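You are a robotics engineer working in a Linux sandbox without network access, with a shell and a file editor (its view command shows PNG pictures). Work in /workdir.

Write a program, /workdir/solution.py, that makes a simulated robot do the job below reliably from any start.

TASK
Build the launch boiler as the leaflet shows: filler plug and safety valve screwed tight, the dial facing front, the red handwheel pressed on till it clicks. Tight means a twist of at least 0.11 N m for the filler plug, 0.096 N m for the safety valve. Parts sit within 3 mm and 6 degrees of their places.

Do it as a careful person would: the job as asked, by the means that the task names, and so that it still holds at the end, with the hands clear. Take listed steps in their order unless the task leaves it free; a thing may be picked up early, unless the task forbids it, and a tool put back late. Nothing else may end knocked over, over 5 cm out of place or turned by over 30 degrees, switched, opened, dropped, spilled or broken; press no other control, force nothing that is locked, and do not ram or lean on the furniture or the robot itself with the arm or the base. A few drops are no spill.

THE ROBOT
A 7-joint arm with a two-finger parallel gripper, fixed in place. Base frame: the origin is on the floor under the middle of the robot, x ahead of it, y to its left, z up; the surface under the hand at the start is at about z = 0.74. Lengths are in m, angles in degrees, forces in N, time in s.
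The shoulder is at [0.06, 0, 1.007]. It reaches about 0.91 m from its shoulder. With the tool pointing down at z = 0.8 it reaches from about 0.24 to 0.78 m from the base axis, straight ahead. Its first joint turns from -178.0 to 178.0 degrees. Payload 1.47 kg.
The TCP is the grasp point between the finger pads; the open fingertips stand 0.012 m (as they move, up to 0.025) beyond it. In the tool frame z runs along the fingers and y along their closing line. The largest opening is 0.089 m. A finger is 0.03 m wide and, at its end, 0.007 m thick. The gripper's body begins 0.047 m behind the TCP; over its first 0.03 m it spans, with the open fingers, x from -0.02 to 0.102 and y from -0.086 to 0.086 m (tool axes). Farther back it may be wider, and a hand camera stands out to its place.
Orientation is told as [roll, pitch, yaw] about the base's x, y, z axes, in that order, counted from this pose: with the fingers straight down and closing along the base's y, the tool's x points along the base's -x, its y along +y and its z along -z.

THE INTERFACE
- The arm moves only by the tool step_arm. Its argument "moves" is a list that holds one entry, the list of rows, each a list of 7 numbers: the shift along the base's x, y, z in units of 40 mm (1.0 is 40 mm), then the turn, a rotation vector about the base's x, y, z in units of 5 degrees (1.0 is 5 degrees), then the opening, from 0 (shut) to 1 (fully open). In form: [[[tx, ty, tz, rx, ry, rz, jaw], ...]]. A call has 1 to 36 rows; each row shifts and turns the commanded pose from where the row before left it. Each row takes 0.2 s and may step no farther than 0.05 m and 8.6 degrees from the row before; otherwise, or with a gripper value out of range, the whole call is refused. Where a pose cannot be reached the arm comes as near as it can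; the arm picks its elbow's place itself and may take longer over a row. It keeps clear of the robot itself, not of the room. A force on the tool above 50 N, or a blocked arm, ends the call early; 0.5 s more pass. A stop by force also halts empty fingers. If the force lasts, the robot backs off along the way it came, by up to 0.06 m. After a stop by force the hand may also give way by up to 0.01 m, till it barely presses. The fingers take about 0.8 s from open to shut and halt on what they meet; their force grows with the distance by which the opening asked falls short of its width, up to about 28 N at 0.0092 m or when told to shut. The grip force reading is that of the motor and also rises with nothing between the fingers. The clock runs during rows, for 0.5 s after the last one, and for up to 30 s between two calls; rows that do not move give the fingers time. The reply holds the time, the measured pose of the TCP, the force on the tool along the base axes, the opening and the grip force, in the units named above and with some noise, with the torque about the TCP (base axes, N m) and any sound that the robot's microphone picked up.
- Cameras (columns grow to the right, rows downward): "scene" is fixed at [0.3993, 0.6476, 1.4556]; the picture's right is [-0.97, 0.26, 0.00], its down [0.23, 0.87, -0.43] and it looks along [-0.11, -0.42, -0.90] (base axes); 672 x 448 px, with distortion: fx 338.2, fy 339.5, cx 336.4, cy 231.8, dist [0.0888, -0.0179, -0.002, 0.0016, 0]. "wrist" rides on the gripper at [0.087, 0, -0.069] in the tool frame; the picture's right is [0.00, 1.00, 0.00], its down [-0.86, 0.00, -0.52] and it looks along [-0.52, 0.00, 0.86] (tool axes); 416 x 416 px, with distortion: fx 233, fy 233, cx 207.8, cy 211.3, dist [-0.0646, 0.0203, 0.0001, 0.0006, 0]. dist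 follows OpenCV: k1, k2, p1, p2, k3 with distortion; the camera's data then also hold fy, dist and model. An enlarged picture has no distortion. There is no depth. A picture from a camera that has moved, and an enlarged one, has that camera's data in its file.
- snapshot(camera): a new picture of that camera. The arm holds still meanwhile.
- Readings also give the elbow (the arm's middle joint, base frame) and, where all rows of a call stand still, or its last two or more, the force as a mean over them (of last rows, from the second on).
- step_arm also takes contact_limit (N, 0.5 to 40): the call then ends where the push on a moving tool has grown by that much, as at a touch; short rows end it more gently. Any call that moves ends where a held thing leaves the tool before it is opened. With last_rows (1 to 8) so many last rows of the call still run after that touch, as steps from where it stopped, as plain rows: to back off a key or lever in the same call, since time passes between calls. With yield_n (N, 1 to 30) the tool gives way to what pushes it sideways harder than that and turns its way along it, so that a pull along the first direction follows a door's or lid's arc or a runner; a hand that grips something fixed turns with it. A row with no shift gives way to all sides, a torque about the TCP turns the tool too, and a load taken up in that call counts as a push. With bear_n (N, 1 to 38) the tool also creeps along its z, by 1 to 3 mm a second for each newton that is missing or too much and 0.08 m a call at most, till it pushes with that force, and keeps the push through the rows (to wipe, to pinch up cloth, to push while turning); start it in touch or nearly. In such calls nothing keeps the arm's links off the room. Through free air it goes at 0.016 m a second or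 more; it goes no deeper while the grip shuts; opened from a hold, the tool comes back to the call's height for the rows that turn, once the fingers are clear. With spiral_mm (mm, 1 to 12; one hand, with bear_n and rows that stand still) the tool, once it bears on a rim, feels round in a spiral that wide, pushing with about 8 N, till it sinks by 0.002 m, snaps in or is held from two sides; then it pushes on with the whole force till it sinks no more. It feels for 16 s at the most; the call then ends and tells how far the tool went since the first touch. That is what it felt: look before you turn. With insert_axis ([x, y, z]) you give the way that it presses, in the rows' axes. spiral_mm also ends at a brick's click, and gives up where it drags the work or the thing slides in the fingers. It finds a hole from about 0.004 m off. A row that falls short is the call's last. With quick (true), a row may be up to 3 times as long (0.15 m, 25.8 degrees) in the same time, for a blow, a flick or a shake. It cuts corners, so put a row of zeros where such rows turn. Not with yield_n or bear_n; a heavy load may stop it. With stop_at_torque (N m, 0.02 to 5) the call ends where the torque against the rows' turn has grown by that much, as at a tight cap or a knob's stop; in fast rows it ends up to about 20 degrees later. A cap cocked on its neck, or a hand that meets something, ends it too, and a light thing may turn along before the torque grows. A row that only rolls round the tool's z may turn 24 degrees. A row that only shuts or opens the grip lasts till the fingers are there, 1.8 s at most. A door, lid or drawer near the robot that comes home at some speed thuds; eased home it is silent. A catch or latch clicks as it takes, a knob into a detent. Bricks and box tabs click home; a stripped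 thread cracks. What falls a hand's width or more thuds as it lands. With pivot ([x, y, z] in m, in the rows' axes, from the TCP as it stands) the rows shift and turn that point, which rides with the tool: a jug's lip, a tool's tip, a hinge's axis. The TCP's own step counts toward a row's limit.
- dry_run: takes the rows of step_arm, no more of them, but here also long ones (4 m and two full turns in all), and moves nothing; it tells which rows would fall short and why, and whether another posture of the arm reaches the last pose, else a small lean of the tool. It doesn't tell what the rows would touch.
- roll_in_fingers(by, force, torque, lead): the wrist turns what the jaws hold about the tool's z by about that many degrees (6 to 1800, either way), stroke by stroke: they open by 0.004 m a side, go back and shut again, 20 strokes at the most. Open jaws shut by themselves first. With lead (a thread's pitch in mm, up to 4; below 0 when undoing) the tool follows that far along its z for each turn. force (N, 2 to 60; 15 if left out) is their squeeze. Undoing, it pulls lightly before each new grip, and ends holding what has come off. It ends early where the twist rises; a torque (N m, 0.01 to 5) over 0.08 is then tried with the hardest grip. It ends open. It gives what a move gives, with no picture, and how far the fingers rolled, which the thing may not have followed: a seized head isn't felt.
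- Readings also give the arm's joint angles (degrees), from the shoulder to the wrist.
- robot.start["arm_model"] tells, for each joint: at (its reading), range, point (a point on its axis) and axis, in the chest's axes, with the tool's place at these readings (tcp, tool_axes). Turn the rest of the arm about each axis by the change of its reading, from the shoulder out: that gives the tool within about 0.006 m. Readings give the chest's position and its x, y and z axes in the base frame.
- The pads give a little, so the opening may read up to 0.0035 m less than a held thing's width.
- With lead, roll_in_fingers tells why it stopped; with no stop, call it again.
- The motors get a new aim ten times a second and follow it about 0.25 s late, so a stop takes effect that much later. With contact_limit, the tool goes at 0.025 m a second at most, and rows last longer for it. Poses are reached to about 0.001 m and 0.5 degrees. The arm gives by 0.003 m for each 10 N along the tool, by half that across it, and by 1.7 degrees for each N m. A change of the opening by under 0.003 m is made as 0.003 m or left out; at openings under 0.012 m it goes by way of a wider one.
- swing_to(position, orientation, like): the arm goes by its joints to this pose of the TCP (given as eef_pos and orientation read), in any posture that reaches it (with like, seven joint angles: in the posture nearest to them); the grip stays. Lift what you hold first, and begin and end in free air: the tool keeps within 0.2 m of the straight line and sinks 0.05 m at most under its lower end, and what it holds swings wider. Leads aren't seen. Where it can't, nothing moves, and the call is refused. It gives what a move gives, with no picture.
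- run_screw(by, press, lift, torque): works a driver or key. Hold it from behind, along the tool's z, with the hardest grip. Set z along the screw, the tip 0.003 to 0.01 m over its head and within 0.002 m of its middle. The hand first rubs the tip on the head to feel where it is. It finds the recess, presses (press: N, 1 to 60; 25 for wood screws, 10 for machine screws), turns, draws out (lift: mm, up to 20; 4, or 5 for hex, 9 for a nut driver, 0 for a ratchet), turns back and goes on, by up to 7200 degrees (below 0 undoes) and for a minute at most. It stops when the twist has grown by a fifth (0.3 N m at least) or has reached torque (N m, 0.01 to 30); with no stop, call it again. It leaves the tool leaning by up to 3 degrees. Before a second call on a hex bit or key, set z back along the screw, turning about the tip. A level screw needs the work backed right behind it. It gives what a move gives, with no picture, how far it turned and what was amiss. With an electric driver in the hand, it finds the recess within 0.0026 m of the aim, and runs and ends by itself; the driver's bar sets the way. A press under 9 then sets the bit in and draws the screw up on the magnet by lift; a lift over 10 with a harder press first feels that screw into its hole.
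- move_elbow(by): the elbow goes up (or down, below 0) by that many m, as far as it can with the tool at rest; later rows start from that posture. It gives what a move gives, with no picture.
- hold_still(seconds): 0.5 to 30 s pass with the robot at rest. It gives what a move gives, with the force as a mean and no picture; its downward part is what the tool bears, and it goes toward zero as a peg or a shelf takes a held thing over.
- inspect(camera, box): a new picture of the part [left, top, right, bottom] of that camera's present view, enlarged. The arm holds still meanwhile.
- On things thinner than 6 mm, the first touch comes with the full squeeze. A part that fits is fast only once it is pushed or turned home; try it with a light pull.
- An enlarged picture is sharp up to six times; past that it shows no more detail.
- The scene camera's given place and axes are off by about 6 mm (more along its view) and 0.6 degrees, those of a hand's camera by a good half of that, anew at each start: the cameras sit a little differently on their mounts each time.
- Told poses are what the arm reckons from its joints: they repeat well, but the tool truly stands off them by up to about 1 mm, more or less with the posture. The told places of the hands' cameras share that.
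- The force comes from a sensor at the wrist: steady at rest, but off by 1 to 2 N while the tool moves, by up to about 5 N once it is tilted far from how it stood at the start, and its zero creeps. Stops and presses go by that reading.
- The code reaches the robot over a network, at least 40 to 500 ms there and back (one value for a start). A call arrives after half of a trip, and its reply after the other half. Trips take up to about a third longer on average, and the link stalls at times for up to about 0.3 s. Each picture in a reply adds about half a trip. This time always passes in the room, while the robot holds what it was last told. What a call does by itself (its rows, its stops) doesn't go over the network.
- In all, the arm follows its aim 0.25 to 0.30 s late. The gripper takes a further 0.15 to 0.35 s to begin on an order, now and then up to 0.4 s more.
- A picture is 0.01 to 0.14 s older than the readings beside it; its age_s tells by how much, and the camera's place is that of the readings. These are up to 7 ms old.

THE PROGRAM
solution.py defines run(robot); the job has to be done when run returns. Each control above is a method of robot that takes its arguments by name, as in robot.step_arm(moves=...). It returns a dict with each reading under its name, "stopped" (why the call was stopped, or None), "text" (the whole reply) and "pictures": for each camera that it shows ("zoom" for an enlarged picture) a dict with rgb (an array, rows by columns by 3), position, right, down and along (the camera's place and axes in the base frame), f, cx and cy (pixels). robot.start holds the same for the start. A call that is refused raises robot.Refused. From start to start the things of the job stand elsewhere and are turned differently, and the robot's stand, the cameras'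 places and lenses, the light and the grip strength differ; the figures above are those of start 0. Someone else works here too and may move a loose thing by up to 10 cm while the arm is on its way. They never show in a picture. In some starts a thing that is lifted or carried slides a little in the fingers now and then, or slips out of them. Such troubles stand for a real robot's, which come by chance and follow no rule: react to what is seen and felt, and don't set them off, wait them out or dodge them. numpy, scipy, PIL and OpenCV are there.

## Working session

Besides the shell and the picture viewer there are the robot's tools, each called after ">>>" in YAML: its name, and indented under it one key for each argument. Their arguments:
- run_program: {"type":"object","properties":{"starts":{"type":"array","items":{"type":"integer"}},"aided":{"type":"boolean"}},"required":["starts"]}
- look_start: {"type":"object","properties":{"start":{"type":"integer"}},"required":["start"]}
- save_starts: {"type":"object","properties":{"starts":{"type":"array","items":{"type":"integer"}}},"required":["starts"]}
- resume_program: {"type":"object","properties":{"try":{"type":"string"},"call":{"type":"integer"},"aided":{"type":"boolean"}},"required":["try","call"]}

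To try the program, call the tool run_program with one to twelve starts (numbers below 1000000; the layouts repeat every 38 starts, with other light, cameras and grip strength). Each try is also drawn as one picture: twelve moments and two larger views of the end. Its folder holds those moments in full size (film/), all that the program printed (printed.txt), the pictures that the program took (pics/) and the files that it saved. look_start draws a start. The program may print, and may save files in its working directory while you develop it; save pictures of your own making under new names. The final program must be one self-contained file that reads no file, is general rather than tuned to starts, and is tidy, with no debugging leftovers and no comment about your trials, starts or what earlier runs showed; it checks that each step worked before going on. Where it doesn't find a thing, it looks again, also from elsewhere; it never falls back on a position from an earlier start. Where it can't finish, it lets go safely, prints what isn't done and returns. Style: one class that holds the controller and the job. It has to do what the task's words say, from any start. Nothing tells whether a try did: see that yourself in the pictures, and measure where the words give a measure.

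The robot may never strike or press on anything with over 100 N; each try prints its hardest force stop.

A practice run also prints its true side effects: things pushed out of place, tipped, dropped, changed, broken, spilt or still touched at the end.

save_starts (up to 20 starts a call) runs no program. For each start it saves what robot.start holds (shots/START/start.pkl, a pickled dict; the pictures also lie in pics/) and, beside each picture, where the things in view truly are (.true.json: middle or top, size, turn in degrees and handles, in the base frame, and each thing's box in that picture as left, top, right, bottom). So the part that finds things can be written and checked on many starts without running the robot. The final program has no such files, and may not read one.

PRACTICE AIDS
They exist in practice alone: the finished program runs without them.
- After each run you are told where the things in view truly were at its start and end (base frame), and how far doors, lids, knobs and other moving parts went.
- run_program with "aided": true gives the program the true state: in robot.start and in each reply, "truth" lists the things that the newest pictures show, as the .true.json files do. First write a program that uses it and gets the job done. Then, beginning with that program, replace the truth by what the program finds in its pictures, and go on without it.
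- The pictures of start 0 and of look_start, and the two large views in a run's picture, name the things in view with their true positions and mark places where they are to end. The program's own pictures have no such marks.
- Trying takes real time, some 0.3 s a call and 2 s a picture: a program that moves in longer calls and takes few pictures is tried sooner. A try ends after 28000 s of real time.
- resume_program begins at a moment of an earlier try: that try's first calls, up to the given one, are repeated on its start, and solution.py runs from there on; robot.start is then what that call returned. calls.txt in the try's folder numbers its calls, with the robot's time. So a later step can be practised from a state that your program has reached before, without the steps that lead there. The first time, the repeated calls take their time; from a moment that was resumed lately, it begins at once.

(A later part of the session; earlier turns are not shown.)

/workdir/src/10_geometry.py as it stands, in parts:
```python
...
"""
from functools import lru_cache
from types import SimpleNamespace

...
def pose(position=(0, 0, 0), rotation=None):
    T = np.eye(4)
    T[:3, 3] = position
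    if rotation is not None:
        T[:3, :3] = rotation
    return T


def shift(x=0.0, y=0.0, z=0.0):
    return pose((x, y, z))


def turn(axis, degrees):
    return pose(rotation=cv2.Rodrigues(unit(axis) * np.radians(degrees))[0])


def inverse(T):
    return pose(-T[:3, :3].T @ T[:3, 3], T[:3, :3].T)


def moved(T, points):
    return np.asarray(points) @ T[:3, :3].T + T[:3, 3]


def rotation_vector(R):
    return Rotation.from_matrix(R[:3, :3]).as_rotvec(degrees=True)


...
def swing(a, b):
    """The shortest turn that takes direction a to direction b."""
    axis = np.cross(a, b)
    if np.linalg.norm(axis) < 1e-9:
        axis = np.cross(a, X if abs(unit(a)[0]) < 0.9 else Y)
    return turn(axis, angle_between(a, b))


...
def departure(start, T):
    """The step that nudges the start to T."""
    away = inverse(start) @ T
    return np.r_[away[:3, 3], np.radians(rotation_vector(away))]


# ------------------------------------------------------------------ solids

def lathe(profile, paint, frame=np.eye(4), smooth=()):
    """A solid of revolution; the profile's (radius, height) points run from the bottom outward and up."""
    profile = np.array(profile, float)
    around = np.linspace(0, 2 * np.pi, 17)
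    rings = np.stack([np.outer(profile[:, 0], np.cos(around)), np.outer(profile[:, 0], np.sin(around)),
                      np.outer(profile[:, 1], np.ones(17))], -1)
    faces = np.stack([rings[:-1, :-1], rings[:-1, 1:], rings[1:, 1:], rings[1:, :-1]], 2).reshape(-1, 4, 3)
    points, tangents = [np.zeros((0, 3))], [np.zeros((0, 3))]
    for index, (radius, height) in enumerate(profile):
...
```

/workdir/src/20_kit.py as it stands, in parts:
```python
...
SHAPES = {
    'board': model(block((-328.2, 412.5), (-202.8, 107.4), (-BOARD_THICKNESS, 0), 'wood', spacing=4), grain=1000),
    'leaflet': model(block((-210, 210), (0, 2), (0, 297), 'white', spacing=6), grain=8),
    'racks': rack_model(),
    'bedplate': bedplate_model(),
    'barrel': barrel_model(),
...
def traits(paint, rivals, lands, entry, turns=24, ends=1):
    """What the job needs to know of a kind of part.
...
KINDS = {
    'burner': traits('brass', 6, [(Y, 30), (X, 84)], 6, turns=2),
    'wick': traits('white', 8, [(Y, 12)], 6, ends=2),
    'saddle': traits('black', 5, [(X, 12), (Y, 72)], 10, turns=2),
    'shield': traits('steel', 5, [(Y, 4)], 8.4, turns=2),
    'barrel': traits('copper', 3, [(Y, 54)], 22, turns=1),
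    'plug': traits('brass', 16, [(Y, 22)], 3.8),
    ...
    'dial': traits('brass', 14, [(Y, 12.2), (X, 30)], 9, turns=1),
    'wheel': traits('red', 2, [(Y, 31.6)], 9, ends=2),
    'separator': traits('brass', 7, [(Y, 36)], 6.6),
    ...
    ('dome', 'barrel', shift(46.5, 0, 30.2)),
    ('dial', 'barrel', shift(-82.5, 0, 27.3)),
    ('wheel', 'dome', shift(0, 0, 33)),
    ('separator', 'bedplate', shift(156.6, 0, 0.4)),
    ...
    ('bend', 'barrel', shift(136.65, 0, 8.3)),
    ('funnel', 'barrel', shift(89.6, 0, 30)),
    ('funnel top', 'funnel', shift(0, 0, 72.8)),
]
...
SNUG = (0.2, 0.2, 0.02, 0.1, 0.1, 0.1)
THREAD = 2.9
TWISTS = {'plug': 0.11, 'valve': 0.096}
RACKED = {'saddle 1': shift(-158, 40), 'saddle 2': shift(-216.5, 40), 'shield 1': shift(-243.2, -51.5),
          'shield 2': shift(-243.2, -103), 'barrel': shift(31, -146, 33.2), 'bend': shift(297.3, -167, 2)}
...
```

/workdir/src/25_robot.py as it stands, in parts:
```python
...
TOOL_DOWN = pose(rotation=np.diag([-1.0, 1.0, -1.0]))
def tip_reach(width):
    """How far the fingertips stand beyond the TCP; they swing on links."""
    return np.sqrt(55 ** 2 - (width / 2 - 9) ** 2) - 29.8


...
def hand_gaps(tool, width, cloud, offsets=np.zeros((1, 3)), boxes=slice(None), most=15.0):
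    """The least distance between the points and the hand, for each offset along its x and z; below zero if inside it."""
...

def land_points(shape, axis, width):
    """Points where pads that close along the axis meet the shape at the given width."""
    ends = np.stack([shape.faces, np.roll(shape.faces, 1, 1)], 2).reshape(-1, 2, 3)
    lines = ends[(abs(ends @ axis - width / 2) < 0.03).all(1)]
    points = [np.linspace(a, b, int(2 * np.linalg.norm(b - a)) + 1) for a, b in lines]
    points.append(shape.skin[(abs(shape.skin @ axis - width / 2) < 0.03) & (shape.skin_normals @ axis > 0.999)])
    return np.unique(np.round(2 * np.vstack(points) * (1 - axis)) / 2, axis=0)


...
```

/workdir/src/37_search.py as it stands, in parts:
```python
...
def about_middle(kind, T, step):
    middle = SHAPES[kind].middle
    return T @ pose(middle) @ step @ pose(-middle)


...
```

```bash
cd /workdir && cp -r src src_018 && python - <<'E'
import re
def sub(f,a,b,n=1):
    s=open(f).read(); assert s.count(a)>=1,(f,a); open(f,'w').write(s.replace(a,b) if n==0 else s.replace(a,b,n))
# geometry
sub('src/10_geometry.py','''    return np.r_[away[:3, 3], np.radians(rotation_vector(away))]
''','''    return np.r_[away[:3, 3], np.radians(rotation_vector(away))]


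def apart(a, b):
    """How far two poses are apart, in mm or degrees, whichever is more."""
    step = departure(a, b)
    return max(np.linalg.norm(step[:3]), np.degrees(np.linalg.norm(step[3:])))


def about(point, T):
    """The turn T, made about a point."""
    return pose(point) @ T @ pose(-np.asarray(point))
''')
sub('src/10_geometry.py','from functools import lru_cache\n','from collections import Counter\nfrom functools import lru_cache\n')
sub('src/37_search.py','''    middle = SHAPES[kind].middle
    return T @ pose(middle) @ step @ pose(-middle)''','''    return T @ about(SHAPES[kind].middle, step)''')
# kit
k='src/20_kit.py'
sub(k,"'shield': traits('steel', 5, [(Y, 4)], 8.4, turns=2),","'shield': traits('steel', 5, [(Y, 4), (Z, 50)], 8.4, turns=2),")
sub(k,"'barrel': traits('copper', 3, [(Y, 54)], 22, turns=1),","'barrel': traits('copper', 3, [(turn(X, roll)[:3, 1], 54) for roll in np.arange(-67.5, 91, 22.5)], 22, turns=1),")
sub(k,"[(Y, 31.6)], 9, ends=2)","[(Y, 31.6)], 5.5, ends=2)")
sub(k,"('wheel', 'dome', shift(0, 0, 33)),","('wheel', 'dome', shift(0, 0, 33.7)),")
sub(k,"('funnel', 'barrel', shift(89.6, 0, 30)),","('funnel', 'barrel', shift(89.6, 0, 30.6)),")
sub(k,"('funnel top', 'funnel', shift(0, 0, 72.8)),","('funnel top', 'funnel', shift(0, 0, 72)),")
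sub(k,"('dial', 'barrel', shift(-82.5, 0, 27.3)),","('dial', 'barrel', shift(-82.5, 0, 27.7)),")
sub(k,"THREAD = 2.9\n","# How far a part stands over its place until it is screwed or pressed home, and the twists (N m) that count as tight.\nPROUD = {'plug': 2.9, 'valve': 3.2, 'wheel': 2.8}\n")
sub(k,"RACKED = {","# The parts that start in holders of their own, and where those are on the board.\nRACKED = {")
# robot
r='src/25_robot.py'
s=open(r).read()
s=s[:s.index('def land_points')]+'''def land_points(shape, axis, width, round_):
    """Points where pads that close along the axis meet the shape at the given width, laid into its middle plane."""
    def level(points):
        return abs((points - shape.middle * (axis == Z).all()) @ axis - width / 2) < 0.03

    ends = np.stack([shape.faces, np.roll(shape.faces, 1, 1)], 2).reshape(-1, 2, 3)
    points = [np.linspace(a, b, int(2 * np.linalg.norm(b - a)) + 1) for a, b in ends[level(ends).all(1)]]
    points = np.vstack(points + [shape.skin[level(shape.skin) & (shape.skin_normals @ axis > 0.999)]]) - axis * width / 2
    return np.unique(np.round(2 * points * (Z if round_ else 1)) / 2, axis=0)


@lru_cache(None)
def holds(kind):
    """The ways to hold a part. Each is an attitude of the tool in the part's frame, with the offsets that suit it."""
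    shape, found = SHAPES[kind], []
    heft = 1.0 if kind == 'barrel' else 0.25
    for axis, width in KINDS[kind].lands:
        land, tip = land_points(shape, axis, width, KINDS[kind].round), tip_reach(width)
        middle = shape.middle + axis * ((land[0] - shape.middle) @ axis)
        for pitch in np.arange(0 if KINDS[kind].round else -172.5, 181, 7.5):
            frame = pose(middle) @ turn(axis, pitch) @ swing(Y, axis) @ TOOL_DOWN
            p, own = moved(inverse(frame), land), moved(inverse(frame), shape.cloud)
            xs = np.arange(-30, 31, 3.0) if shape.reach > 25 else np.arange(-20, 21, 2.0)
            offsets = np.array([(x, 0, z - tip) for x in xs for z in p[:, 2].min() + np.r_[4:16:1.0, 16:38:3.0]])
            across, behind = abs(p[:, 0] - offsets[:, :1]), tip + offsets[:, 2:] - p[:, 2]
            touch = np.float32((across < 13.5) & (behind > 3) & (behind < 38))
            count = np.maximum(touch.sum(1, keepdims=True), 1)
            centre = touch @ p / count
            span = np.sqrt(12 * np.maximum(touch @ p ** 2 / count - centre ** 2, 1e-6).sum(1))
            good = span > 2.4
            good[good] = hand_gaps(frame, width, shape.cloud, offsets[good], slice(3, None), 4.0) > 2.5
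            for point in own[abs(own[:, 1]) > width / 2 + 0.4]:
                good &= (abs(point[0] - offsets[:, 0]) > 16) | (abs(tip + offsets[:, 2] - point[2] - 20.5) > 21)
            depth = np.maximum(tip + offsets[:, 2] - centre[:, 2], 3)
            costs = (3 + heft * np.linalg.norm(centre, axis=1)) / span + abs(centre[:, 0] - offsets[:, 0]) / 60 + 1 / (depth - 2.3)
            if good.any():
                found += [SimpleNamespace(frame=frame @ side, axis=axis, width=width, pitch=pitch, costs=costs[good],
                                          offsets=moved(side, offsets[good]), centres=moved(side, centre[good]))
                          for side in (turn(Z, 0), turn(Z, 180))]
    return found


'''
open(r,'w').write(s)
E
cat > t20.py <<'E'
from off import *
for k in KINDS:
    t=time.time(); h=holds(k); print(k,len(h),'%.1fs'%(time.time()-t),[(tuple(a.round(2)),w,round(min([x.costs.min() for x in h if x.width==w and (x.axis==a).all()],default=99),2)) for a,w in KINDS[k].lands][:4])
E
python t20.py 2>&1 | sed 's/np.float64//g'; awk '/done separator top/{f=1} /done bend/{f=0} f' runs/018_start0/printed.txt | grep -v 'travel off' | cut -c1-330
```

```text
burner 192 0.2s [(((0.0), (1.0), (0.0)), 30, (0.16)), (((1.0), (0.0), (0.0)), 84, (0.16))]
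wick 50 0.0s [(((0.0), (1.0), (0.0)), 12, (0.25))]
saddle 192 0.5s [(((1.0), (0.0), (0.0)), 12, (0.23)), (((0.0), (1.0), (0.0)), 72, (0.14))]
shield 192 0.4s [(((0.0), (1.0), (0.0)), 4, (0.21)), (((0.0), (0.0), (1.0)), 50, (0.15))]
Traceback (most recent call last):
  File "/workdir/t20.py", line 3, in <module>
    t=time.time(); h=holds(k); print(k,len(h),'%.1fs'%(time.time()-t),[(tuple(a.round(2)),w,round(min([x.costs.min() for x in h if x.width==w and (x.axis==a).all()],default=99),2)) for a,w in KINDS[k].lands][:4])
                     ~~~~~^^^
  File "/workdir/src/25_robot.py", line 152, in holds
    good[good] = hand_gaps(frame, width, shape.cloud, offsets[good], slice(3, None), 4.0) > 2.5
                 ~~~~~~~~~^^^^^^^^^^^^^^^^^^^^^^^^^^^^^^^^^^^^^^^^^^^^^^^^^^^^^^^^^^^^^^^
  File "/workdir/src/25_robot.py", line 38, in hand_gaps
    least, utmost = offsets.min(0) - most, offsets.max(0) + most
                    ~~~~~~~~~~~^^^
ValueError: zero-size array to reduction operation minimum which has no identity
[839 1801s p153] == done separator top cpu 97
[846 1829s p156] located bend (297.0 -166.2 -1.1 | 0.6 -4.7 0.5) s0.78 i0.78 o0.05 moved 3.3
[846 1829s p156] plan bend final cost 0.8 pitch 0 w6 open 19/19 tip [-15.   0.  19.] lean 1 0
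[849 1834s p157] hover (297.1 -166.0 -0.9 | 1.0 -18.6 0.1) s0.78 last 0.75
[855 1845s p157] grip w6.1 of 6.0 26.7 [-0.7  0.   1.3] [-0.4 -0.3]
[859 1856s p158] in hand s0.66 (-0.0 0.3 -0.0 | -0.1 -0.0 0.1) slid s0.79 (0.1 -0.7 0.9 | 0.2 -10.8 0.3) i0.73 o0.00 SLID
[860 1856s p159] assembly [-0.1  0.5  0.4] yaw 0.04 bedplate [ 0. -0. -0.] s0.68 n257 barrel [ 0.2 -0.  -0. ] s0.41 n76 separator top [-0.1  0.1  0. ] s0.74 n517
[862 1859s p160] in hand s0.77 (0.0 -0.1 0.0 | -0.0 0.0 -0.3) slid s0.82 (-0.2 -0.1 3.6 | 0.1 -2.2 -0.1) i0.85 o0.21 
[863 1859s p161] assembly [ 0.2  0.  -0.2] yaw 0.01 bedplate [ 0. -0. -0.] s0.72 n179 barrel [0. 0. 0.] s0.00 n0 separator top [-0.  0.  0.] s0.72 n401
[874 1876s p161] lower 0.5,0.3,21.3:0.0,0.0,0.0 0.2,-0.8,17.8:-0.2,-0.2,-0.2 0.3,0.4,14.6:-0.3,-0.4,-0.3 0.0,0.1,12.9:-0.4,-0.1,2.2 0.1,0.4,12.8:-0.6,-0.5,3.7 0.0,0.6,12.7:-0.2,0.4,4.8 -0.1,0.6,12.7:-0.3,0.4,5.0 -0.1,0.7,12.6:-0.4,0.3,5.0
[874 1876s p161] STUCK (0.5 -0.4 12.6 | -0.2 -0.2 -0.1) [-0.4  0.3  5. ]
[878 1882s p162] in hand s0.80 (-0.0 -0.0 -0.0 | -0.0 -0.0 -0.1) slid s0.82 (-0.0 -0.0 -0.1 | -0.0 0.1 -0.1) i0.86 o0.18 
[879 1882s p163] assembly [-0.2  0.   0. ] yaw 0.00 bedplate [ 0.  0. -0.] s0.71 n182 barrel [ 0.  0. -0.] s0.00 n6 separator top [-0. -0.  0.] s0.72 n406
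[889 1898s p163] lower 0.0,0.1,21.1:0.0,0.0,0.0 -0.3,0.1,18.4:-0.3,0.2,0.3 -0.2,0.3,15.0:0.2,-0.4,-0.3 0.6,-0.6,12.8:-0.7,0.4,0.8 0.5,-0.6,12.7:0.1,-0.6,3.4 0.8,-0.2,12.7:-0.7,-0.8,5.1 0.6,-0.2,12.7:0.2,0.5,4.4 0.2,-0.0,12.7:-0.1,0.5,4.6
[889 1898s p163] STUCK (-0.2 -0.2 12.7 | -0.2 -0.2 0.0) [-0.1  0.5  4.6]
[893 1903s p164] in hand s0.73 (0.0 -0.0 0.0 | -0.0 0.0 -0.0) slid s0.92 (-1.0 -0.1 7.5 | -0.0 -17.6 -0.1) i0.86 o0.20 
[894 1903s p165] assembly [ 0.1 -0.1 -0. ] yaw 0.00 bedplate [ 0. -0. -0.] s0.72 n185 barrel [-0.1  0.   0. ] s0.21 n14 separator top [-0.1 -0.   0. ] s0.72 n399
[905 1920s p165] lower 0.2,0.1,20.9:0.0,0.0,0.0 0.2,-0.1,18.4:-0.1,-0.7,0.1 0.3,-0.1,15.0:-0.1,-0.8,0.0 -0.7,-0.2,12.8:-0.2,-0.8,1.3 -0.3,0.4,12.6:-0.4,-1.3,3.8 -0.3,0.4,12.6:-0.1,0.0,3.3 -0.4,0.4,12.5:-0.4,-0.4,5.0 -0.4,0.5,12.5:-0.3,-0.3,4.9
[906 1927s p165] stopped: stopped in row 3: it sank and bears again, or is held from two sides; the commanded pose is now the measured one [-0.2 -0.7  1.3]
[906 1927s p165] spiral -0.544322193680955
[907 1929s p165] lower -0.6,3.1,-0.5:0.4,-0.9,1.3 -0.6,3.2,-0.7:-0.2,-1.8,4.4
[907 1929s p165] seated (2.7 -1.8 -0.7 | -0.2 -0.1 0.6) [-0.2 -1.8  4.4]
[912 1935s p166] sits (0.0 -0.0 0.2 | 0.5 0.0 0.9) s0.89 n153
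```

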